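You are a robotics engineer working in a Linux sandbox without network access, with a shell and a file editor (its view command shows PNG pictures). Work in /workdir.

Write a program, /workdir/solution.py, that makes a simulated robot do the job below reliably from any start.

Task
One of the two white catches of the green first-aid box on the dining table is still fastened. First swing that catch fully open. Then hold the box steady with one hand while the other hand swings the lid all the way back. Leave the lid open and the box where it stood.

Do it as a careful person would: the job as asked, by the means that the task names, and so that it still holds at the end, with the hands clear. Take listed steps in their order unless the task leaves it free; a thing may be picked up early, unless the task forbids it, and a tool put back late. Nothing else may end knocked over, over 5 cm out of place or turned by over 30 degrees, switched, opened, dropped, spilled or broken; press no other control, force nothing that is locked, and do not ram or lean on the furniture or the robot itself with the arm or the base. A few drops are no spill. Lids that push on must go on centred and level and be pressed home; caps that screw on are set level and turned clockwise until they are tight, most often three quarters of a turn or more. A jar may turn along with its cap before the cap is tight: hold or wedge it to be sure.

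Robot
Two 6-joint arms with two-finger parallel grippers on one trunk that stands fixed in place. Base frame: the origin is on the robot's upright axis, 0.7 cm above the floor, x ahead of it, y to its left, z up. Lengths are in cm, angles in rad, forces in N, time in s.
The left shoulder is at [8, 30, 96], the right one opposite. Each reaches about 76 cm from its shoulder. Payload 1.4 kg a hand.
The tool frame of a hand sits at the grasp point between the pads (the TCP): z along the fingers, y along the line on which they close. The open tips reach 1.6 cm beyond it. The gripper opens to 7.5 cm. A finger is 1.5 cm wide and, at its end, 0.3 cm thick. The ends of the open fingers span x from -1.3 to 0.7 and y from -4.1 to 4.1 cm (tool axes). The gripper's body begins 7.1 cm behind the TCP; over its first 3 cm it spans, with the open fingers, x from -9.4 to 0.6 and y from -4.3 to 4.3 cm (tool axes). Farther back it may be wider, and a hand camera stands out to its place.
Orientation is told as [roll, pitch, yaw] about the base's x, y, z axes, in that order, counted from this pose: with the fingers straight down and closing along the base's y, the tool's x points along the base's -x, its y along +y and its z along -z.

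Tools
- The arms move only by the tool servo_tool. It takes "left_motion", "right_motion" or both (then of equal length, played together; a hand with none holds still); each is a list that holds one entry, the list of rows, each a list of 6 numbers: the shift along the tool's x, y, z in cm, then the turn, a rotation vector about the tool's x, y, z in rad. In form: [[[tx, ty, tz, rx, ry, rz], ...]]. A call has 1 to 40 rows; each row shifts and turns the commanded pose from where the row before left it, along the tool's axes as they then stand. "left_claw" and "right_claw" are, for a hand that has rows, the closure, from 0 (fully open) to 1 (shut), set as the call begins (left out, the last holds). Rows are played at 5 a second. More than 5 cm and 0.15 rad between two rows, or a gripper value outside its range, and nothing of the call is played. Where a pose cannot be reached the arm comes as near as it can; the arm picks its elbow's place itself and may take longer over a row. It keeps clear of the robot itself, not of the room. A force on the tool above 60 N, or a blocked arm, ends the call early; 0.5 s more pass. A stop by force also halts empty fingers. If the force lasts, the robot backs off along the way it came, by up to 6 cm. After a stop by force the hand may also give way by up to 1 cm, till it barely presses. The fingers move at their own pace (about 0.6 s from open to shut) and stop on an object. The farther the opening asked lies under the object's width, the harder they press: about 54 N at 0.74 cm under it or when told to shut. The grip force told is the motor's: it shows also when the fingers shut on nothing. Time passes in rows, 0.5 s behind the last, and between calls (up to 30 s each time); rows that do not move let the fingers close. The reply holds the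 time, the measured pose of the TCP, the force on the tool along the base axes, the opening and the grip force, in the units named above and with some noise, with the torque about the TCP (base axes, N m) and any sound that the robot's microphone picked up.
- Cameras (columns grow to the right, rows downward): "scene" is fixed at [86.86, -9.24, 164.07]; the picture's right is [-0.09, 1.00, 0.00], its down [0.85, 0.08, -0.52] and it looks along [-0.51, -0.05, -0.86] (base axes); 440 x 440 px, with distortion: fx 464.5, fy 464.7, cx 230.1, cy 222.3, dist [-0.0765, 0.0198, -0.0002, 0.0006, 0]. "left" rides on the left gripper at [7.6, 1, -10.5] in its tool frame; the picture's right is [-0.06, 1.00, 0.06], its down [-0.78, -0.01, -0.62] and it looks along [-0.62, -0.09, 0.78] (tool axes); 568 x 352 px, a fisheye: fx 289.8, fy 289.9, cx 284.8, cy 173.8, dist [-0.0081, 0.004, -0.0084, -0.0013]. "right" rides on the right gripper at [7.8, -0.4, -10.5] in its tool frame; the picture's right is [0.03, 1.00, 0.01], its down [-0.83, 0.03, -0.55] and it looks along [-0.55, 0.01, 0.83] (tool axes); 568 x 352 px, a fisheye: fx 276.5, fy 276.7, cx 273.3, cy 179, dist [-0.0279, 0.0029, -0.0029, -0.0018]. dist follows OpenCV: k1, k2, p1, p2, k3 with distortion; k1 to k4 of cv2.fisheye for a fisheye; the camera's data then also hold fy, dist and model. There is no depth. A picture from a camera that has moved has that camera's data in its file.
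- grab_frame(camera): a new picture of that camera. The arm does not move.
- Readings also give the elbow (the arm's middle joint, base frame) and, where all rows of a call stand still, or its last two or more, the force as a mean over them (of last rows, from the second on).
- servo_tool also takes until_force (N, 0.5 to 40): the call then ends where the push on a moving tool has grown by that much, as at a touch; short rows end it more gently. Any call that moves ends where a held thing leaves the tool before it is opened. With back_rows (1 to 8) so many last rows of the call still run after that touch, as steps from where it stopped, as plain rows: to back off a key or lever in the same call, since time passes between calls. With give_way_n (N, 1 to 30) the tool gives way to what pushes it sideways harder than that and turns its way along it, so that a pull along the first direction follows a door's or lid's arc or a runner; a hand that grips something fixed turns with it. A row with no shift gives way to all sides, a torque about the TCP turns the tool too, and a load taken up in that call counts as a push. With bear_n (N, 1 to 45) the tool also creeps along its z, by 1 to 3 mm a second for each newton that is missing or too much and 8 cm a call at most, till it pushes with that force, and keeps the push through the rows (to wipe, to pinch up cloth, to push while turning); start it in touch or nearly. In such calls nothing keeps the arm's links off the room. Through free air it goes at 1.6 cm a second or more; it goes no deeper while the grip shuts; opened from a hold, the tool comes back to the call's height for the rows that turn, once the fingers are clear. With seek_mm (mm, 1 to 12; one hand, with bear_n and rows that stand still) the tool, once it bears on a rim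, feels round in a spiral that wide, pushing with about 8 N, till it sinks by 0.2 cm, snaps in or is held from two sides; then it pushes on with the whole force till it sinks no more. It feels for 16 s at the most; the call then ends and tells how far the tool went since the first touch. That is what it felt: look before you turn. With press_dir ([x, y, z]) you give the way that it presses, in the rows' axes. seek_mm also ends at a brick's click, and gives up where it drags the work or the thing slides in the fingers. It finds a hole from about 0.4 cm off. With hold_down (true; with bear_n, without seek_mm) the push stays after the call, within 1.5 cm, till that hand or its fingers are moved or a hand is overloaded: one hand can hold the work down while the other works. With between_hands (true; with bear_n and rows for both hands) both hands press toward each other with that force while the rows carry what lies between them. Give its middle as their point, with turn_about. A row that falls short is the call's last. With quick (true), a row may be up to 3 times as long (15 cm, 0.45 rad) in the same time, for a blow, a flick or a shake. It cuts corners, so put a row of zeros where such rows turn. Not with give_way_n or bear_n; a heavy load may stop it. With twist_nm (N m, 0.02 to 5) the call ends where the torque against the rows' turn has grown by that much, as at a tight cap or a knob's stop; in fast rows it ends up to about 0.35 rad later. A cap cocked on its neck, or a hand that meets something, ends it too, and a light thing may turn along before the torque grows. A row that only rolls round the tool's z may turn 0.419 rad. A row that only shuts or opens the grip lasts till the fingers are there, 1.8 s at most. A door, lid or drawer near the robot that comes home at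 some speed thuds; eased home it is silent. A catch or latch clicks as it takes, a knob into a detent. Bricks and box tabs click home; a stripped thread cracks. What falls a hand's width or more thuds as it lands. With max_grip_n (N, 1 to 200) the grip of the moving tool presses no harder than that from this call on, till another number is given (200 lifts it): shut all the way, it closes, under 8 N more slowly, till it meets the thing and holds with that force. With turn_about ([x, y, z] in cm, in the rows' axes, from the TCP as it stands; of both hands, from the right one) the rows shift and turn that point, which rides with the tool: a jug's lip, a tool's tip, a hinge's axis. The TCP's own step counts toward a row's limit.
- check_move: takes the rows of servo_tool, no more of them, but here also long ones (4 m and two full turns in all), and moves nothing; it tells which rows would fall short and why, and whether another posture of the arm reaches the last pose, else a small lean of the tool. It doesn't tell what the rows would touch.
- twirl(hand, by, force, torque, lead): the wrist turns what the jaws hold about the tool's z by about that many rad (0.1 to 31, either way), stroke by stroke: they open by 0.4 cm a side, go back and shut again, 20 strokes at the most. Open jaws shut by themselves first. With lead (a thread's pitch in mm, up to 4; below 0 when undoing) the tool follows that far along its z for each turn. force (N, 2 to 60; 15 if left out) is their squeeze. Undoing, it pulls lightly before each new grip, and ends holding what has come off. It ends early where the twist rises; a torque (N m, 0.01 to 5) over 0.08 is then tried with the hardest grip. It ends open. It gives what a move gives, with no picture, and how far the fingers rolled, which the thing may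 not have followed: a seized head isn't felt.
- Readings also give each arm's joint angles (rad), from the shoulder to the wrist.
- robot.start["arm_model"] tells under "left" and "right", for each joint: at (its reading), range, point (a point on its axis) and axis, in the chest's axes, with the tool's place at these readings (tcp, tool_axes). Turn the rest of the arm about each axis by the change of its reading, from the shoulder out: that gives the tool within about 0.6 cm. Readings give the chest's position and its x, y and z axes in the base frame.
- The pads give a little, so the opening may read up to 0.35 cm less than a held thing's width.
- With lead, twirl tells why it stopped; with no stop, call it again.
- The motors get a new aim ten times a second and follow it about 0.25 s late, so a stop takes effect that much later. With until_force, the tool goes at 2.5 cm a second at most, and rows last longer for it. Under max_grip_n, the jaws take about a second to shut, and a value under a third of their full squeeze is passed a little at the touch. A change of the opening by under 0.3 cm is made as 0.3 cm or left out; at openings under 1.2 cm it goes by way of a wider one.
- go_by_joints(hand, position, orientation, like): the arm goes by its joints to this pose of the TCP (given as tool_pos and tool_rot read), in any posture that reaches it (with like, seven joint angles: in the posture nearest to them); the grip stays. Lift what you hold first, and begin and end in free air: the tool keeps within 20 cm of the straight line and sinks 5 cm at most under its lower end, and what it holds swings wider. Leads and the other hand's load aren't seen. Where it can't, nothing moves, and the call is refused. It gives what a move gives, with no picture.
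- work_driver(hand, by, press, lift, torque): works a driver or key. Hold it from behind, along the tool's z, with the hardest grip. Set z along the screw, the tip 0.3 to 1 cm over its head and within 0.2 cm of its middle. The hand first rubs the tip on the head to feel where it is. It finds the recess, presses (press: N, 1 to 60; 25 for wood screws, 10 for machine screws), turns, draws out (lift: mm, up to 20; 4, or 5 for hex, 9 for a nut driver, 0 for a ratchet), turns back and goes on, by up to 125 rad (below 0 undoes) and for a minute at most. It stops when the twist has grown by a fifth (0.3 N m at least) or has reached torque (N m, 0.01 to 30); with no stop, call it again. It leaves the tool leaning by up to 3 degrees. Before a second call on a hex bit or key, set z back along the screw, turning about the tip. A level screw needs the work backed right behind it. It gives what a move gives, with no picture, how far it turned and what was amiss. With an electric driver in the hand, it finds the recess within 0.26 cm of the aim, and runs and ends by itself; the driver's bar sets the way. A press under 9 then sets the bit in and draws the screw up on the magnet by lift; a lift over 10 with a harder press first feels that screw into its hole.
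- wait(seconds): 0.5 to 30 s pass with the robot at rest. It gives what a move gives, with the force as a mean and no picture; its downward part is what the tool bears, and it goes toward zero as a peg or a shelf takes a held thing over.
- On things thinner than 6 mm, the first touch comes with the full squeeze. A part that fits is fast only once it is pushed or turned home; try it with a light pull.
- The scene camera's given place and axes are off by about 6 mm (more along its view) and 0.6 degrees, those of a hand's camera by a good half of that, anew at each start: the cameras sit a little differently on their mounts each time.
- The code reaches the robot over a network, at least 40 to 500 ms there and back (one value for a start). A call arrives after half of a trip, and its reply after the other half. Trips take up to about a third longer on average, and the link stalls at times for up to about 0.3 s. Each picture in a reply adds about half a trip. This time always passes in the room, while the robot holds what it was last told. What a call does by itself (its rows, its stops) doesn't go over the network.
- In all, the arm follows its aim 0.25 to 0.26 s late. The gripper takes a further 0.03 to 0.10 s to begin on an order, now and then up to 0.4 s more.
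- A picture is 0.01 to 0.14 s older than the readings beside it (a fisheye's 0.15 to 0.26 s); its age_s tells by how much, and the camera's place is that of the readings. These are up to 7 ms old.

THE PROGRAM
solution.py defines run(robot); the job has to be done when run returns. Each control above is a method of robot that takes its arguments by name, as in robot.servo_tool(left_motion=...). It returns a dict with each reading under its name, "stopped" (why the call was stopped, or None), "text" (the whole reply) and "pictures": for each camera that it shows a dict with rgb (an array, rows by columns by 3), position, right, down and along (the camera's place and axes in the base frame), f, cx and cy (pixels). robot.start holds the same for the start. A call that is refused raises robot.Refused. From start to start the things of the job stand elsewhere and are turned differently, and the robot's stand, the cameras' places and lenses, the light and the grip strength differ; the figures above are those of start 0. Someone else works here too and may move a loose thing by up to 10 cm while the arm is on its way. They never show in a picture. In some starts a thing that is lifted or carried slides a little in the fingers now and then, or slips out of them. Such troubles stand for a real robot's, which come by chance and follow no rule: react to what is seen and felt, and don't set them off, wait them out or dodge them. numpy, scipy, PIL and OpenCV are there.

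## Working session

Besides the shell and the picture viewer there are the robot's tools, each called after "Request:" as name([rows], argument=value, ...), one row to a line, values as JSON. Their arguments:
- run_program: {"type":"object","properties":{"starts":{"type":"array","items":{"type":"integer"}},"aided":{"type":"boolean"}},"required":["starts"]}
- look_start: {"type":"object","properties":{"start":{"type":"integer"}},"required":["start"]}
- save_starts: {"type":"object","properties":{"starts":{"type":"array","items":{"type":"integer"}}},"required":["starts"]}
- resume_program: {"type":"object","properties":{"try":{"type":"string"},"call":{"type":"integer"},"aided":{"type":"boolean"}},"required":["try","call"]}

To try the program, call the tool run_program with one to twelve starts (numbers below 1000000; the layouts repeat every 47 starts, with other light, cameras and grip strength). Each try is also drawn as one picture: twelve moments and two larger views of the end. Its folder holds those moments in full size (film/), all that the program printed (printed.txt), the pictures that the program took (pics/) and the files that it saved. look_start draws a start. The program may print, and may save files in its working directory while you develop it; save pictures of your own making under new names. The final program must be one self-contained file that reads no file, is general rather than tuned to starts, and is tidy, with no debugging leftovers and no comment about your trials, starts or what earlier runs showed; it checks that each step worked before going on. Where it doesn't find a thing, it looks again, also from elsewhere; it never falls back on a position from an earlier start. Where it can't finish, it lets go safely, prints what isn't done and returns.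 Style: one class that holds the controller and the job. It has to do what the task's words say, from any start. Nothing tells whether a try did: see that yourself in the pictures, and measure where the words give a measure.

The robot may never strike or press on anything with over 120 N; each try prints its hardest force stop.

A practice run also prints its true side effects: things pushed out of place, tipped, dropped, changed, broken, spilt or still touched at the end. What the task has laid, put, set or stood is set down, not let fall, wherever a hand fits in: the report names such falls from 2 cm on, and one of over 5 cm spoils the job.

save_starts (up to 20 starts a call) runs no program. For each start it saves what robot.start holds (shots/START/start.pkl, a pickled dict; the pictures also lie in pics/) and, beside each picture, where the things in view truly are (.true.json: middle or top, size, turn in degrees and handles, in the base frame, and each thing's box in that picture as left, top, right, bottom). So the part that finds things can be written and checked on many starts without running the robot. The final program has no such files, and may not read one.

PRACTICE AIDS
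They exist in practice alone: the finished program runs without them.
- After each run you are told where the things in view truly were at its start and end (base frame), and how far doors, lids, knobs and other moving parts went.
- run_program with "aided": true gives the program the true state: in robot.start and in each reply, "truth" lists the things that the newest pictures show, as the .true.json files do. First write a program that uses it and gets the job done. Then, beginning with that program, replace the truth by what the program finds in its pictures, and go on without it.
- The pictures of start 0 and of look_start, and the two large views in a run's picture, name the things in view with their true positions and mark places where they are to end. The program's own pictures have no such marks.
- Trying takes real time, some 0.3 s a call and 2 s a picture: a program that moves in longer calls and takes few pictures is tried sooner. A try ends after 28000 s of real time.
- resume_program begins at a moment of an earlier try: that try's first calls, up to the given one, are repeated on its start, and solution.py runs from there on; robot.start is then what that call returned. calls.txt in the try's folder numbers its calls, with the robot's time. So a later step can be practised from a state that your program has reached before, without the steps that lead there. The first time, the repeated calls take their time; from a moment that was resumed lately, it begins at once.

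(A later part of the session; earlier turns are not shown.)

```bash
cd /workdir && cat build.sh && wc -l src/*.py dev/hooks.py && cat src/a_geom.py && cat src/b_vision.py
```

```text
#!/bin/sh
cd /workdir; cat src/[a-d]_*.py > solution.py
[ "$1" = dev ] && cat dev/hooks.py >> solution.py
python3 -m py_compile solution.py && wc -l solution.py
  160 src/a_geom.py
  271 src/b_vision.py
  235 src/c_plan.py
  252 src/d_job.py
   68 dev/hooks.py
  986 total
"""Open the green first-aid box: unfasten its catch, then hold the box and swing the lid back.

Lengths are in cm, angles in rad, forces in N. The box frame has its origin on the table under
the middle of the box, u along its length, v toward its hinge and z up.
"""
import itertools
from collections import namedtuple

import cv2
import numpy as np
from numpy.linalg import inv, norm
from scipy.spatial.distance import cdist
from scipy.spatial.transform import Rotation

HANDS = ("left", "right")
SIDE = {"left": 1, "right": -1}
DEG = np.pi / 180
X_AXIS, Y_AXIS, Z_AXIS = np.eye(3)

# The arms, by their six moving joints.
JOINT_LOW = np.array([-2.58, -1.536, 0.242, -1.536, 0.035, -2.06])
JOINT_HIGH = np.array([3.02, 2.06, 3.05, 1.536, 3.107, 2.06])
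JOINT_STIFFNESS = np.array([80.0, 80, 80, 10, 10, 10])  # N m / rad
UPPER_ARM, FOREARM, WRIST_LINK, ELBOW_OFFSET = 26.4, 25.22, 7.39, 0.242
SHOULDER = np.array([6.0, 30, 96])
MOST_LEAD = 0.04  # how far a joint's aim may run ahead to overcome friction and sag
WRIST = np.array([-4.4, 0, -16.65])  # in the tool frame
TIP = np.array([0.1, 0, 1.6])
FULL_OPENING = 7.5
# A finger is straight on the camera's side and flares on the other: z, x of that edge, thickness.
FINGER = np.array([(-7.2, -9.4, 2.9), (-5.7, -7, 2.8), (-3.5, -4.5, 1.8), (-2.5, -3.4, 1.39), (-1.5, -2.68, 0.96),
                   (-0.5, -2.08, 0.69), (0.5, -1.39, 0.52), (1.3, -0.62, 0.38), (1.6, -0.3, 0.3)])
FINGER_FRONT, FINGER_FLARE = 0.65, 38 * DEG

# The box. Its state is three angles: left catch, right catch, lid.
HALF_LENGTH, HALF_DEPTH, RIM, LID_TOP = 12.5, 8.5, 7.0, 8.4
CATCH_U = (-8.0, 8.0)
CAP_BACK = -8.0  # v of the edge with which a fastened catch overlaps the lid
TAB_WIDTH, TAB_THICKNESS, TAB_HEIGHT = 4.0, 0.6, 7.7
TAB_SQUEEZE, WALL_SQUEEZE = 16, 10
CATCH_OPEN, LID_OPEN = 90 * DEG, 100 * DEG
LID = 2
GREEN, WHITE = 1, 2


# ---------------------------------------------------------------- geometry

def unit(v):
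    v = np.asarray(v, float)
    return v / norm(v, axis=-1, keepdims=True)


def turn(axis, angle=1.0):
    """Rotation matrices about an axis, for one angle or for an array of them."""
    vec = np.asarray(axis, float) * np.asarray(angle, float)[..., None]
    return Rotation.from_rotvec(vec.reshape(-1, 3)).as_matrix().reshape(vec.shape + (3,))


def rotvec(R):
    return Rotation.from_matrix(R).as_rotvec()


def pose(R=np.eye(3), p=(0, 0, 0)):
    p = np.asarray(p, float)
    T = np.zeros(np.broadcast_shapes(R.shape[:-2], p.shape[:-1]) + (4, 4))
    T[..., :3, :3], T[..., :3, 3], T[..., 3, 3] = R, p, 1
    return T


def place(R, target, point=TIP):
    """The tool pose of orientation R that puts a point of the tool on the target."""
    return pose(R, target - (R @ np.asarray(point, float)[..., None])[..., 0])


def shifted(T, shift):
    return pose(p=shift) @ T


def backed(T, distance):
    return T @ pose(p=[0, 0, -distance])


def apply(T, points):
    points = np.asarray(points, float)
    if points.ndim == 1:
        return T[..., :3, :3] @ points + T[..., :3, 3]
    return points @ np.swapaxes(T[..., :3, :3], -1, -2) + T[..., None, :3, 3]


def vectors(*columns):
    return np.stack(np.broadcast_arrays(*columns), -1).astype(float)


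def grid(*axes):
    return [a.ravel() for a in np.meshgrid(*axes, indexing="ij")]


def lid_frame(angle):
    hinge = np.array([0, 8.7, 7.2])
    return place(turn(-X_AXIS, angle), hinge, hinge)


def catch_frame(angle):
    pivot = np.array([0, -8.93, 4.7])
    return place(turn(X_AXIS, angle), pivot, pivot)


# ---------------------------------------------------------------- the arm

def inverse_kinematics(hand, T):
    """Joint angles for tool poses, and how far each pose stretches the arm."""
    s = SIDE[hand]
    x, z = T[..., :3, 0], T[..., :3, 2]
    wrist = apply(T, WRIST) - SHOULDER * [1, s, 1]
    heading = np.arctan2(wrist[..., 1], wrist[..., 0])
    ahead = vectors(np.cos(heading), np.sin(heading), 0)
    aside = np.arcsin(np.clip((z * np.cross(Z_AXIS, ahead)).sum(-1), -1, 1))
    dip = np.arctan2(-z[..., 2], (z * ahead).sum(-1))
    out = norm(wrist[..., :2], axis=-1) - 2 - WRIST_LINK * np.cos(dip)
    height = wrist[..., 2] + WRIST_LINK * np.sin(dip)
    span = np.hypot(out, height)
    a, b = UPPER_ARM, FOREARM
    rise = np.arctan2(height, out) + np.arccos(np.clip((a * a + span ** 2 - b * b) / (2 * a * span), -1, 1))
    elbow = ELBOW_OFFSET + np.arccos(np.clip((span ** 2 - a * a - b * b) / (2 * a * b), -1, 1))
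    under = -ahead * np.sin(dip)[..., None] - Z_AXIS * np.cos(dip)[..., None]
    roll = np.arctan2((np.cross(under, x) * z).sum(-1), (under * x).sum(-1))
    return vectors(-s * heading, np.pi / 2 - rise, elbow, dip + rise - elbow, np.pi / 2 + s * aside, -s * roll), span


def forward_kinematics(hand, q):
    """The tool pose, and a point and the direction of each joint's axis."""
    s = SIDE[hand]
    q = np.moveaxis(np.asarray(q, float), -1, 0)[..., None]
    ahead = X_AXIS * np.cos(q[0]) - s * Y_AXIS * np.sin(q[0])
    across = np.cross(Z_AXIS, ahead)

    def raised(angle):
        return ahead * np.cos(angle) + Z_AXIS * np.sin(angle)

    rise, aside, roll = np.pi / 2 - q[1], s * (q[4] - np.pi / 2), -s * q[5]
    dip = q[3] + q[2] - rise
    base = SHOULDER * [1, s, 1] + 0 * ahead
    shoulder = base + 2 * ahead
    elbow = shoulder + UPPER_ARM * raised(rise)
    knuckle = elbow + FOREARM * raised(rise - q[2] + ELBOW_OFFSET)
    wrist = knuckle + WRIST_LINK * raised(-dip)
    under = raised(-dip - np.pi / 2)
    z = raised(-dip) * np.cos(aside) + across * np.sin(aside)
    x = under * np.cos(roll) + np.cross(z, under) * np.sin(roll)
    points = np.stack([base, shoulder, elbow, knuckle, wrist, wrist], -2)
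    axes = np.stack([0 * ahead - s * Z_AXIS, across, across, across, -s * under, -s * z], -2)
    return place(np.stack([x, np.cross(z, x), z], -1), wrist, WRIST), points, axes


def joint_torques(hand, q, force):
    """The joint torques (N m) with which the fingertips exert a force."""
    T, points, axes = forward_kinematics(hand, q)
    return np.cross(axes, apply(T, TIP)[..., None, :] - points) @ force / 100


# ---------------------------------------------------------------- cameras

def camera_pose(picture):
    U, _, V = np.linalg.svd(np.c_[picture["right"], picture["down"], picture["along"]])
    return pose(U @ V, picture["position"])


def project(picture, points):
    """The pixels of points that are given in the camera's frame."""
    k = picture["dist"]
    radius = norm(points[..., :2], axis=-1) + 1e-9
    angle = np.arctan2(radius, points[..., 2])
    if picture.get("model") == "fisheye":
        spread = angle * np.polyval([*k[3::-1], 1], np.minimum(angle, 1.25) ** 2)
    else:
        slope = np.tan(np.minimum(angle, 1.2))
        spread = slope * np.polyval([k[1], k[0], 1], np.minimum(slope, 1) ** 2)
    return [picture["cx"], picture["cy"]] + (spread / radius)[..., None] * points[..., :2] * [picture["f"], picture["fy"]]


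def sample(image, pixels):
    return cv2.remap(image, pixels.astype(np.float32), None, cv2.INTER_LINEAR, borderMode=cv2.BORDER_REPLICATE)


def colour_maps(picture):
    """The smoothed picture, how green it is and how white."""
    rgb = cv2.GaussianBlur(picture["rgb"].astype(np.float32), (0, 0), 0.7)
    r, g, b = cv2.split(rgb)
    green = np.minimum(g - r, 2.5 * (g - b)) / (g + r + 20)
    return rgb, np.clip((green - 0.03) / 0.14, 0, 1), rgb.min(2) / 120


def finger_sections(opening, depths):
    """The corners of both fingers at these z of the tool frame: [finger, depth, corner, xyz]."""
    back, thickness = (np.interp(depths, FINGER[:, 0], FINGER[:, i]) for i in (1, 2))
    corners = [vectors(x, opening / 2 + y, depths) for x in (FINGER_FRONT, back) for y in (0, thickness)]
    return np.stack(corners, 1) * np.array([[1, 1, 1], [1, -1, 1]])[:, None, None]


def camera_mount(picture, mount):
    """A hand camera's pose in the tool frame, corrected by where it sees the wide-open fingers."""
    image = np.log(cv2.GaussianBlur(picture["rgb"].astype(np.float32), (0, 0), 0.9) + 20)
    image = 3 * image - 2 * image.mean(2, keepdims=True)
    dx, dy = cv2.Sobel(image, -1, 1, 0) / 8, cv2.Sobel(image, -1, 0, 1) / 8
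    edges = [vectors(FINGER_FRONT, s * np.linspace(3.78, 3.92, 4), 1.58) for s in (-1, 1)]
    for finger in finger_sections(FULL_OPENING, np.linspace(1.3, -3.5, 25)):
        edges += [finger[:, 1], finger[:15, 2]]
    points, along = np.vstack(edges), np.vstack([np.gradient(edge, axis=0) for edge in edges])

    def pixels(points):
        return project(picture, apply(inv(mount), points))

    tangent = unit(pixels(points + 0.1 * along) - pixels(points))
    shift = np.zeros(3)
    for step in (0.1, 0.02):
        shifts = shift + step * vectors(*grid(*[np.arange(-10, 11)] * 3))
        at = pixels(points - shifts[:, None])
        contrast = norm(sample(dx, at) * tangent[:, 1:] - sample(dy, at) * tangent[:, :1], axis=2)
        shift = shifts[(contrast / (contrast + 0.1)).mean(1).argmax()]
    return shifted(mount, shift)


# ---------------------------------------------------------------- seeing the box

# Its blocks: the angle of the state that moves it (3: none), colour, edge radius, low and high corner.
BLOCKS = [(3, GREEN, 1.2, (-12.48, -8.46, 0.28), (12.48, 8.46, 7)),
          (LID, GREEN, 0.5, (-12.48, -8.47, 7), (12.48, 8.47, 8.37)),
          (LID, GREEN, 0.15, (-2, -10, 7.4), (2, -8.4, 7.97)),
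          (LID, WHITE, 0, (-3.52, -1.13, 8.37), (3.52, 1.13, 8.39)),
          (LID, WHITE, 0, (-1.13, -3.52, 8.37), (1.13, 3.52, 8.39)),
          *[(i, WHITE, 0.03, (u - 1.4, -9.13, 4.62), (u + 1.4, -8.71, 8.61)) for i, u in enumerate(CATCH_U)],
          *[(i, WHITE, 0.06, (u - 1.41, -10.01, 8.51), (u + 1.41, -8.02, 9.01)) for i, u in enumerate(CATCH_U)]]
BLOCK_JOINT, BLOCK_COLOUR, BLOCK_RADIUS, BLOCK_LOW, BLOCK_HIGH = map(np.array, zip(*BLOCKS))


def edge_marks():
    """Marks along the blocks' edges: block, point on the rounding's axis, its radius, direction, outward side."""
    marks = []
    for block, (_, _, radius, low, high) in enumerate(BLOCKS):
        middle, half = np.add(high, low) / 2, np.subtract(high, low) / 2
        for axis, a, b in itertools.product(range(3), (-1, 1), (-1, 1)):
            along, side = np.roll([1.0, 0, 0], axis), np.roll([0, a, b], axis)
            rounding = 0 if block == 0 and axis < 2 else radius
            count = round(2 * (half[axis] - radius) / (0.6 if block < 2 else 0.3))
            for i in range(count):
                point = middle + side * (half - rounding) + along * (half - radius) * ((2 * i + 1) / count - 1)
                marks.append((block, point, rounding, along, side))
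    return map(np.array, zip(*marks))


MARK_BLOCK, MARK_POINT, MARK_RADIUS, MARK_ALONG, MARK_SIDE = edge_marks()


def block_frames(state):
    return np.array([*catch_frame(state[:LID]), lid_frame(state[LID]), np.eye(4)])[BLOCK_JOINT]


def grazing_points(state, eye, marks):
    """Where sight lines from the eye graze the edges at these marks, their normals, and if they are outline."""
    T = block_frames(state)[MARK_BLOCK[marks]]
    R = T[:, :3, :3]
    normal = unit(np.cross(MARK_ALONG[marks], MARK_POINT[marks] - np.einsum("nji,nj->ni", R, eye - T[:, :3, 3])))
    normal *= np.sign((normal * MARK_SIDE[marks]).sum(1, keepdims=True))
    point = np.einsum("nij,nj->ni", R, MARK_POINT[marks] + MARK_RADIUS[marks, None] * normal) + T[:, :3, 3]
    return point, np.einsum("nij,nj->ni", R, normal), (normal * MARK_SIDE[marks]).min(1) > -1e-9


def sight_hits(state, eye, points):
    """At what share of the way from the eye to each point each block is met: [block, point]."""
    into = inv(block_frames(state))
    origin = apply(into, eye)[:, None]
    ray = apply(into, points) - origin + 1e-12
    inset = np.where(BLOCK_RADIUS < 1, 0.2 * BLOCK_RADIUS, 0)[:, None, None]
    a, b = (BLOCK_LOW[:, None] + inset - origin) / ray, (BLOCK_HIGH[:, None] - inset - origin) / ray
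    enter, leave = np.minimum(a, b).max(2), np.maximum(a, b).min(2)
    return np.where((enter < leave) & (enter > 0), enter, np.inf)


def visible_outline(view, C, state):
    """The marks at which camera C (box frame) should see a change of colour, with their pixels and normals."""
    eye = C[:3, 3]
    point, normal, shown = grazing_points(state, eye, slice(None))
    behind = []
    for offset in (-0.1, 0.08, 0.3):
        hits = sight_hits(state, eye, point + offset * normal)
        hits[MARK_BLOCK, np.arange(len(point))] = np.inf
        shown &= hits.min(0) > 0.995 if offset > 0 else hits[2:].min(0) > 0.98
        behind.append(np.where(np.isfinite(hits.min(0)), BLOCK_COLOUR[hits.argmin(0)], 0))
    colour = BLOCK_COLOUR[MARK_BLOCK]
    pixel, beside = project(view, apply(inv(C), [point, point + 0.01 * normal]))
    shown &= (behind[1] == behind[2]) & (behind[1] != colour) & (sample(view["hidden"], pixel[None])[0] == 0)
    green_side = (colour == GREEN).astype(int) - (behind[1] == GREEN)
    return np.flatnonzero(shown), pixel[shown], unit(beside - pixel)[shown], green_side[shown, None]


def find_edges(view, C, state, reach):
    """For each visible mark, the matching edge within reach pixels: marks, pixels, normals, weights, misses."""
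    marks, pixel, normal, green_side = visible_outline(view, C, state)
    if not len(marks):
        return marks, pixel, normal, np.zeros(0), np.zeros(0)
    steps = np.arange(-reach - 4, reach + 4.01, 0.5)
    line = pixel[:, None] + steps[:, None] * normal[:, None]
    rgb, green, white, hidden = (sample(image, line) for image in (*view["maps"], view["hidden"]))
    inside = np.where(green_side == 0, white, green_side * green)
    drop = np.zeros_like(inside)
    drop[:, 8:-8] = (inside[:, 5:-11] - inside[:, 11:-5]) * (hidden[:, 8:-8] == 0)
    rows, best = np.arange(len(marks)), 8 + (drop * np.exp(-0.5 * (steps / reach) ** 2))[:, 8:-8].argmax(1)
    window = rgb[rows[:, None], best[:, None] + np.arange(-6, 7)]
    change = window[:, -2:].mean(1) - window[:, :2].mean(1)
    slope = np.maximum(0, (np.diff(window, axis=1) * change[:, None]).sum(2)) ** 2 + 1e-9
    miss = steps[best] + slope @ (np.arange(12) - 5.5) / 2 / slope.sum(1)
    return marks, pixel + miss[:, None] * normal, normal, np.clip(2.5 * drop[rows, best] - 0.5, 0, 1), miss


def agreement(view, C, state):
    """The visible marks, and which of them lie on an edge of the picture."""
    marks, _, _, weight, miss = find_edges(view, C, state, 3)
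    return marks, (weight > 0.2) & (np.abs(miss) < 1.5)


def match(view, C, state):
    """The share of the expected outline that the picture shows; low where little of it is in view."""
    agrees = agreement(view, C, state)[1]
    return agrees.sum() / (len(agrees) + 10)


def fit(view, C, state, free=(), reach=30, tilt=0.1):
    """Fit the camera's pose in the box frame, and the free angles of the state, to the picture's edges."""
    free = list(free)
    pivot = apply(C, [0, 0, max(10, (RIM * Z_AXIS - C[:3, 3]) @ C[:3, 2])])
    prior = np.r_[2, 2, 2, tilt, tilt, 0.1, [0.5] * len(free)] ** -2.0

    def changed(x):
        angles = np.array(state, float)
        angles[free] += x[6:]
        return place(turn(x[3:6]), pivot + x[:3], pivot) @ C, angles

    x = np.zeros(len(prior))
    for width in [r for r in (45, 45, 30, 30, 20, 20, 12, 8, 5, 5, 3, 3) if r <= reach]:
        marks, edge, normal, weight, _ = find_edges(view, *changed(x), width)

        def misses(x):
            camera, angles = changed(x)
            points = grazing_points(angles, camera[:3, 3], marks)[0]
            return ((project(view, apply(inv(camera), points)) - edge) * normal).sum(1)

        miss = misses(x)
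        J = np.array([(misses(x + 1e-4 * e) - miss) / 1e-4 for e in np.eye(len(x))]).T
        step = np.zeros_like(x)
        for _ in range(5):
            w = weight / (1 + (4 * (miss + J @ step) / width) ** 2) / (0.8 * width) ** 2
            step = -np.linalg.solve(J.T @ (J * w[:, None]) + np.diag(prior), J.T @ (w * miss) + prior * x)
        x = x + step
    return changed(x)


def scan_angle(view, C, state, joint):
    """Try one angle of the state over its whole range: the angles, and the picture's evidence for each."""
    angles = np.arange(0, (LID_OPEN if joint == LID else CATCH_OPEN) + 0.01, (2 if joint == LID else 6) * DEG)
    evidence = []
    for angle in angles:
        marks, _, _, weight, miss = find_edges(view, C, np.where(np.arange(3) == joint, angle, state), 5)
        support = np.minimum(2 * weight, 1) * np.exp(-0.5 * (miss / view["slack"]) ** 2) - 0.4
        evidence.append(support[BLOCK_JOINT[MARK_BLOCK[marks]] == joint].sum())
    return angles, np.array(evidence)


def lid_candidates(view):
    """Box poses at which a view from above shows a green oblong with a white cross, at table height."""
    cell, table = 0.5, 75.0
    xs, ys = np.arange(10, 100, cell), np.arange(-60, 60, cell)
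    plane = vectors(xs[:, None], ys, table + LID_TOP)
    pixels = project(view, apply(inv(camera_pose(view)), plane))
    green = (sample(view["maps"][1], pixels) - 0.4) * (sample(view["hidden"], pixels) == 0)
    x, y = np.mgrid[-44:45, -44:45] * cell
    yaws, scores = np.arange(0, 180, 5) * DEG, []
    for yaw in yaws:
        u, v = np.abs(x * np.cos(yaw) + y * np.sin(yaw)), np.abs(y * np.cos(yaw) - x * np.sin(yaw))
        beyond = np.maximum(u - HALF_LENGTH, v - HALF_DEPTH)
        cross = (np.minimum(u, v) < 1.1) & (np.maximum(u, v) < 3.5)
        scores.append(cv2.filter2D(green, -1, 1.6 * (beyond < 0) - 0.6 * (beyond < 4) - 6 * cross))
    best, yaw = np.max(scores, 0), yaws[np.argmax(scores, 0)]
    for _ in range(3):
        i, j = np.unravel_index(best.argmax(), best.shape)
        best[max(i - 8, 0):i + 9, max(j - 8, 0):j + 9] = -np.inf
        yield [pose(turn(Z_AXIS, yaw[i, j] + half), [xs[i], ys[j], table]) for half in (0, np.pi)]


def find_shut_box(view):
    """The best match in the scene camera's view for the box with its lid down: match, pose, state."""
    camera, best = camera_pose(view), (0, None, None)
    for both_ways in lid_candidates(view):
        for box in both_ways:
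            state = np.zeros(3)
            C = fit(view, inv(box) @ camera, state, reach=12, tilt=0.01)[0]
            for catch in range(LID):
                evidence = scan_angle(view, C, state, catch)[1]
                state[catch] = 0 if evidence[0] > max(evidence[-1], 0) else CATCH_OPEN
            C = fit(view, C, state, reach=5, tilt=0.01)[0]
            best = max(best, (match(view, C, state), upright(camera @ inv(C)), state), key=lambda found: found[0])
        if best[0] > 0.65:
            break
    return best


def upright(box):
    return place(turn(Z_AXIS, np.arctan2(box[1, 0], box[0, 0])), apply(box, RIM * Z_AXIS), RIM * Z_AXIS)


def hidden_pixels(picture, own_hand, arms):
    """The pixels that tell nothing of the box: the border, the camera's own hand and the arms' balls."""
    hidden = np.zeros(picture["rgb"].shape[:2], np.uint8)

    def cover(points):
        cv2.fillConvexPoly(hidden, cv2.convexHull(project(picture, points).astype(np.int32)), 1)

    if own_hand:
        mount, opening = own_hand
        for finger in finger_sections(opening, np.array([1.6, -2, -5.7, -7.2])):
            for i in range(3):
                cover(apply(inv(mount), finger[i:i + 2].reshape(-1, 3)))
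        cover(apply(inv(mount), vectors(*grid([-9.4, 0.8], np.linspace(-6, 6, 7), [-6, -10]))))
        unlit = cv2.morphologyEx((picture["rgb"].max(2) < 8).astype(np.uint8), cv2.MORPH_OPEN, np.ones((9, 9)))
        hidden = cv2.dilate(hidden | unlit, np.ones((17, 17)))
    for centres, radii in arms:
        for centre, radius in zip(apply(inv(camera_pose(picture)), centres), radii):
            if centre[2] > radius + 1:
                cover(centre + (radius + 1) * unit(vectors(*grid(*[[-1, -0.4, 0.4, 1]] * 3))))
    return np.pad(hidden[3:-3, 3:-3], 3, constant_values=1)
```

```bash
cd /workdir && cat src/c_plan.py
```

```text
# ---------------------------------------------------------------- planning

# Balls (x, y, z, radius) in the tool frame that cover the hand but for its fingertips.
HAND_BALLS = np.array(
    [(x, s * y, z, r) for s in (-1, 1) for x, y, z, r in
     [(-0.5, 2.6, -4.5, 1.2), (-4.2, 2.6, -4.5, 1.2), (-1.2, 3, -8.6, 2), (-4.4, 3, -8.6, 2), (-7.6, 3, -8.6, 2)]]
    + [(-4.4, 0, -12, 4), (-4.4, 0, -16.6, 4.5), (2, 0, -11.5, 1.5), (5, 0, -11.5, 1.5), (8.6, 0, -11.4, 2.4)])
ARM_RADII = np.r_[HAND_BALLS[:, 3], 4.5, 4, 4, 4, 5, 4, 4, 4, 5]
CLUTTER_HEIGHT = 8.0  # room left under wrists and cameras for whatever else stands on the table
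PRY_PRESS = 38.0
RIM_OPENING = 2.6
UNFIT = 1000.0

# A grip on the lid's tab, in the shut lid's frame: the tool's orientation, how it turns against the lid
# over the swing, the spot on the tab, the point of the tool on it, and the tab's width between the pads.
Grip = namedtuple("Grip", "R spin spot pad width cost")
# A hold on the box: shut fingertips against a wall with this outward normal, then, from the lid
# angle crack on, a pinch over that wall's rim.
Hold = namedtuple("Hold", "brace normal crack pinch cost")


def pick(options, index):
    return type(options)(*(field[index] for field in options))


def joined(*families):
    return type(families[0])(*map(np.concatenate, zip(*families)))


def cheapest(cost, most):
    return np.argsort(cost)[:min(most, (cost < UNFIT / 4).sum())]


def penalty(value, good, bad):
    """0 where a value is good, rising to 1 where it gets bad, and over UNFIT beyond that."""
    x = np.maximum((value - good) / (bad - good), 0)
    return np.where(x > 1, UNFIT * x, x * x)


def hover(G):
    return shifted(backed(G, 4), 2.5 * Z_AXIS)


def arm_balls(hand, T, q):
    joints = forward_kinematics(hand, q)[1]
    forearm = np.linspace(joints[..., 3, :], joints[..., 2, :], 4, endpoint=False, axis=-2)
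    upper_arm = np.linspace(joints[..., 2, :], joints[..., 1, :], 5, axis=-2)
    return np.concatenate([apply(T, HAND_BALLS[:, :3]), forearm, upper_arm], -2)


def lid_clearance(balls, angle):
    local = apply(lid_frame(-angle), balls) - (RIM + LID_TOP) / 2 * Z_AXIS
    gap = norm(np.maximum(np.abs(local) - [HALF_LENGTH, HALF_DEPTH, (LID_TOP - RIM) / 2], 0), axis=-1)
    return (gap - ARM_RADII).min(-1)


def arm_clearance(balls, others):
    gap = cdist(balls.reshape(-1, 3), others).reshape(*balls.shape[:-1], -1)
    return (gap - ARM_RADII[:, None] - ARM_RADII).min((-1, -2))


def joint_margin(q):
    return np.minimum(q - JOINT_LOW, JOINT_HIGH - q).min(-1)


def rate(hand, box, G, lid=0.0):
    """How awkward tool poses G (box frame) are; also their joint angles and the balls of the arm."""
    q, span = inverse_kinematics(hand, box @ G)
    world = arm_balls(hand, box @ G, q)
    balls = apply(inv(box), world)
    cost = (3 * penalty(span, 45, 50.7) + 2 * penalty(joint_margin(q), 0.35, 0.1)
            + penalty((world[..., 0] - ARM_RADII)[..., :len(HAND_BALLS)].min(-1), 21, 15)
            + penalty((balls[..., 2] - ARM_RADII)[..., 10:].min(-1), CLUTTER_HEIGHT + 3, CLUTTER_HEIGHT + 0.3)
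            + penalty(lid_clearance(balls, lid), 2, 0.3))
    return cost, q, balls


def fingertip_corners(G):
    return apply(G, finger_sections(0, TIP[2:]).reshape(-1, 3))


def plan_pry(box, catch):
    """The hand and the pose that set the shut fingertips on the lid, right behind a catch.

    The fingers part toward the catch, and the one next to it stands a little higher than the other.
    """
    tilt, skew, lean, flip = grid(np.arange(10, 41, 3) * DEG, np.arange(-24, 25, 6) * DEG,
                                  np.arange(-50, 51, 5) * DEG, [0, np.pi])
    R = turn(Z_AXIS, skew) @ turn(-X_AXIS, tilt) @ turn(Y_AXIS, np.pi + lean) @ turn(Z_AXIS, flip)
    corners = fingertip_corners(pose(R))
    lowest = corners[np.arange(len(R)), corners[..., 2].argmin(1)]
    G = pose(R, vectors(CATCH_U[catch] - lowest[:, 0], CAP_BACK - corners[..., 1].min(1), LID_TOP - lowest[:, 2]))
    plans = []
    for hand in HANDS:
        cost, q, _ = rate(hand, box, G)
        torque = joint_torques(hand, q, -PRY_PRESS * Z_AXIS)
        cost += (0.3 * rate(hand, box, hover(G))[0] + 6 * penalty(np.abs(torque[:, 3:]).max(1), 1.5, 7)
                 + penalty(joint_margin(q + torque / JOINT_STIFFNESS), 0.25, 0.05)
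                 + 6 * penalty(tilt, 13 * DEG, 41 * DEG) + 2 * penalty(np.abs(skew), 0, 25 * DEG)
                 + penalty(np.abs(lean), 0, 51 * DEG))
        plans += [(cost[i], hand, G[i]) for i in cheapest(cost, 1)]
    return min(plans, key=lambda plan: plan[0])[1:] if plans else None


def end_grips():
    """Grips across the tab's length, in which the tab can pivot between the pads as the lid swings.

    The hand leans over the lid by an angle that goes from first to last (below 0: out in front of it),
    and along the box by slant; flip is 1 with the camera on the side of the lid's top, else -1.
    """
    ways = [(first, last, 0, flip) for flip, low, high in ((1, -160, 44), (-1, -195, 0))
            for first in range(-76, high + 1, 4) for last in range(first, low - 1, -10)]
    ways += [(first, last, slant, 1) for slant in (-16, -8, 8, 16)
             for first in range(0, 45, 4) for last in range(first, -17, -4)]
    first, last, slant, flip = (np.array(ways) * [DEG, DEG, DEG, 1]).T
    R = turn(-X_AXIS, first) @ turn(Y_AXIS, np.pi + slant) @ turn(Z_AXIS, flip * np.pi / 2)
    edge = np.clip(first + (flip < 0) * FINGER_FLARE, 0, 1)
    stand_off = np.maximum(1.05, (0.75 + 0.7 * np.sin(edge)) / np.cos(edge))
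    depth = np.minimum(0.8, 0.95 - TAB_WIDTH / 2 * np.abs(np.sin(slant))) - 0.3 * np.sin(edge)
    cost = 2 * ((last - first) / LID_OPEN) ** 2 + 6 * np.abs(slant) + 2 * penalty(edge, 15 * DEG, 46 * DEG)
    return Grip(R, vectors(first - last, 0, 0), vectors(0, -HALF_DEPTH - stand_off, TAB_HEIGHT),
                vectors(0, 0, depth), np.full(len(R), TAB_WIDTH), cost)


def face_grips():
    """Grips across the tab's thickness; the hand comes from the front (bearing 0) or from a side."""
    flip, bearing, dip, swerve, last_dip = grid([-1, 1], np.arange(-50, 91, 10) * DEG, np.arange(25, 46, 5) * DEG,
                                                np.arange(-40, 41, 20) * DEG, np.arange(-30, 31, 15) * DEG)

    def orientation(bearing, dip):
        return turn(Z_AXIS, -flip * bearing) @ turn(-X_AXIS, np.pi / 2 + dip) @ turn(Z_AXIS, (1 + flip) * np.pi / 2)

    R = orientation(bearing, dip)
    spin = rotvec(orientation(np.clip(bearing + swerve, -50 * DEG, 90 * DEG), last_dip) @ inv(R))
    cost = (2 * (norm(spin, axis=1) / 1.2) ** 2 + 3 * penalty(dip, 10 * DEG, 46 * DEG)
            + penalty(np.abs(last_dip), 0, 31 * DEG))
    spot = vectors(-flip * np.clip(3 * bearing, -1.2, 1.2), -HALF_DEPTH - 0.9, TAB_HEIGHT)
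    return Grip(R, spin, spot, np.tile([0, 0, 1.15], (len(R), 1)), np.full(len(R), TAB_THICKNESS), cost)


def tab_pose(grip, angle):
    """The tool pose (box frame) of a grip on the tab, with the lid at that angle."""
    return lid_frame(angle) @ place(turn(grip.spin, min(angle / LID_OPEN, 1)) @ grip.R, grip.spot, grip.pad)


def finger_points(G, opening):
    return apply(G, finger_sections(opening, np.linspace(1.6, -5.7, 20)).reshape(-1, 3))


def against_wall(G, normal):
    """Poses G, shifted till the shut fingers just touch the wall with this outward normal."""
    nearest = np.einsum("...ki,...i->...k", finger_points(G, 0), normal).min(-1)
    return shifted(G, normal * (np.abs(normal) @ [HALF_LENGTH, HALF_DEPTH, 0] - nearest)[..., None])


def end_holds():
    """Holds on an end wall; the hand tilts outward, clear of the lid, and may lean along the wall."""
    end, v, tilt, lean, flip = grid([-1, 1], np.arange(-6, 5, 2), np.arange(35, 56, 5) * DEG,
                                    np.arange(-50, 51, 10) * DEG, [-1, 1])
    R = turn(Y_AXIS, end * tilt) @ turn(X_AXIS, np.pi + lean) @ turn(Z_AXIS, flip * np.pi / 2)
    pinch = place(R, vectors(end * (HALF_LENGTH - 0.5), v, RIM - 0.6 - 0.55 * np.tan(tilt)))
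    points = finger_points(pinch, RIM_OPENING)
    elevation = np.arctan2(points[..., 2] + 0.8 - RIM, HALF_DEPTH - points[..., 1])
    crack = np.where(np.abs(points[..., 0]) < HALF_LENGTH, elevation, 0).max(1)
    cost = 8 * penalty(crack, 8 * DEG, 52 * DEG) + 3 * penalty(tilt, 33 * DEG, 61 * DEG) + (lean / (60 * DEG)) ** 2
    normal = vectors(end, 0, 0)
    return Hold(against_wall(pinch, normal), normal, crack, pinch, cost)


def back_holds():
    """Holds against the back wall throughout the swing, for when no end wall can be reached."""
    u, tilt, heading, flip = grid(np.arange(-10, 11, 5), np.arange(50, 71, 10) * DEG,
                                  np.arange(-40, 41, 20) * DEG, [-1, 1])
    R = turn(Z_AXIS, heading) @ turn(X_AXIS, np.pi - tilt) @ turn(Z_AXIS, (1 + flip) * np.pi / 2)
    normal = np.tile(Y_AXIS, (len(R), 1))
    brace = against_wall(place(R, vectors(u, HALF_DEPTH, RIM - 2.5)), normal)
    return Hold(brace, normal, np.full(len(R), LID_OPEN), brace, 15 + np.abs(u) / 10 + heading ** 2)


def plan_swings(hand, box, angles):
    """The best feasible grips for a hand to carry the tab through the lid's arc, and the arm's balls on it."""
    grips = joined(end_grips(), face_grips())
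    G = np.stack([tab_pose(grips, angle) for angle in angles], 1)
    cost, q, balls = rate(hand, box, G, angles)
    cost = (grips.cost + cost.max(1) + cost.mean(1) + penalty(np.abs(np.diff(q, axis=1)).max((1, 2)), 0.3, 0.7)
            + 0.3 * rate(hand, box, hover(G[:, 0]))[0] + 0.3 * rate(hand, box, backed(G[:, -1], 4), LID_OPEN)[0])
    keep = cheapest(cost, 300)
    return pick(grips._replace(cost=cost), keep), balls[keep]


def plan_holds(hand, box, angles):
    """The best feasible holds for a hand, and the arm's balls in them."""
    for holds in (end_holds(), back_holds()):
        cost, _, balls = rate(hand, box, holds.pinch)
        swept = np.min([lid_clearance(balls, angle) for angle in angles], axis=0)
        cost += (holds.cost + penalty(swept, 1.5, 0.2) + 0.3 * rate(hand, box, holds.brace)[0]
                 + 0.3 * rate(hand, box, hover(holds.brace))[0])
        for i in cheapest(cost, 80):
            yield pick(holds._replace(cost=cost), i), balls[i]


def plan_lid(box):
    """Which hand swings the lid with what grip, and how the other one holds the box."""
    angles = np.linspace(0, LID_OPEN, 11)
    plans = []
    for swinger, holder in itertools.permutations(HANDS):
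        grips, swing_balls = plan_swings(swinger, box, angles)
        for hold, hold_balls in plan_holds(holder, box, angles) if len(swing_balls) else ():
            cost = hold.cost + grips.cost + 3 * penalty(arm_clearance(swing_balls[:, ::2], hold_balls).min(1), 7, 2)
            plans += [(cost[i], swinger, pick(grips, i), holder, hold) for i in cheapest(cost, 1)]
    return min(plans, key=lambda plan: plan[0])[1:] if plans else None


def plan_travel(hand, box, start, goal, other_balls):
    """Tool poses (base frame) from start to goal, joint by joint, arched over the table as far as needed."""
    first, last = inverse_kinematics(hand, np.array([start, goal]))[0]
    share = np.linspace(0, 1, 4 + int(np.abs(last - first).max() / 0.08))[1:, None]
    direct = forward_kinematics(hand, first + share * (last - first))[0]
    toward_shoulder = unit((SHOULDER * [1, SIDE[hand], 1] - direct[:, :3, 3]) * [1, 1, 0])
    arch = np.sin(np.pi * share) ** 0.7 * (share < 1)
    best = None
    for lift, pull in itertools.product((0, 3, 6, 10, 15), (0, 4, 8, 14)):
        path = shifted(direct, arch * (lift * Z_AXIS + pull * toward_shoulder))
        q, span = inverse_kinematics(hand, path)
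        balls = arm_balls(hand, path, q)
        height = np.minimum((balls[..., 2] - ARM_RADII).min(1), finger_points(path, FULL_OPENING)[..., 2].min(1))
        floor = min(box[2, 3] + LID_TOP + 3, height[-1])
        shortfall = np.max([floor - height, span - max(50.7, span[-1]), 4 - arm_clearance(balls, other_balls),
                            20 * (0.05 - joint_margin(q))], axis=0)
        cost = 20 * np.maximum(shortfall, 0).sum() + lift + pull
        if best is None or cost < best[0]:
            best = cost, path
    return best[1]
```

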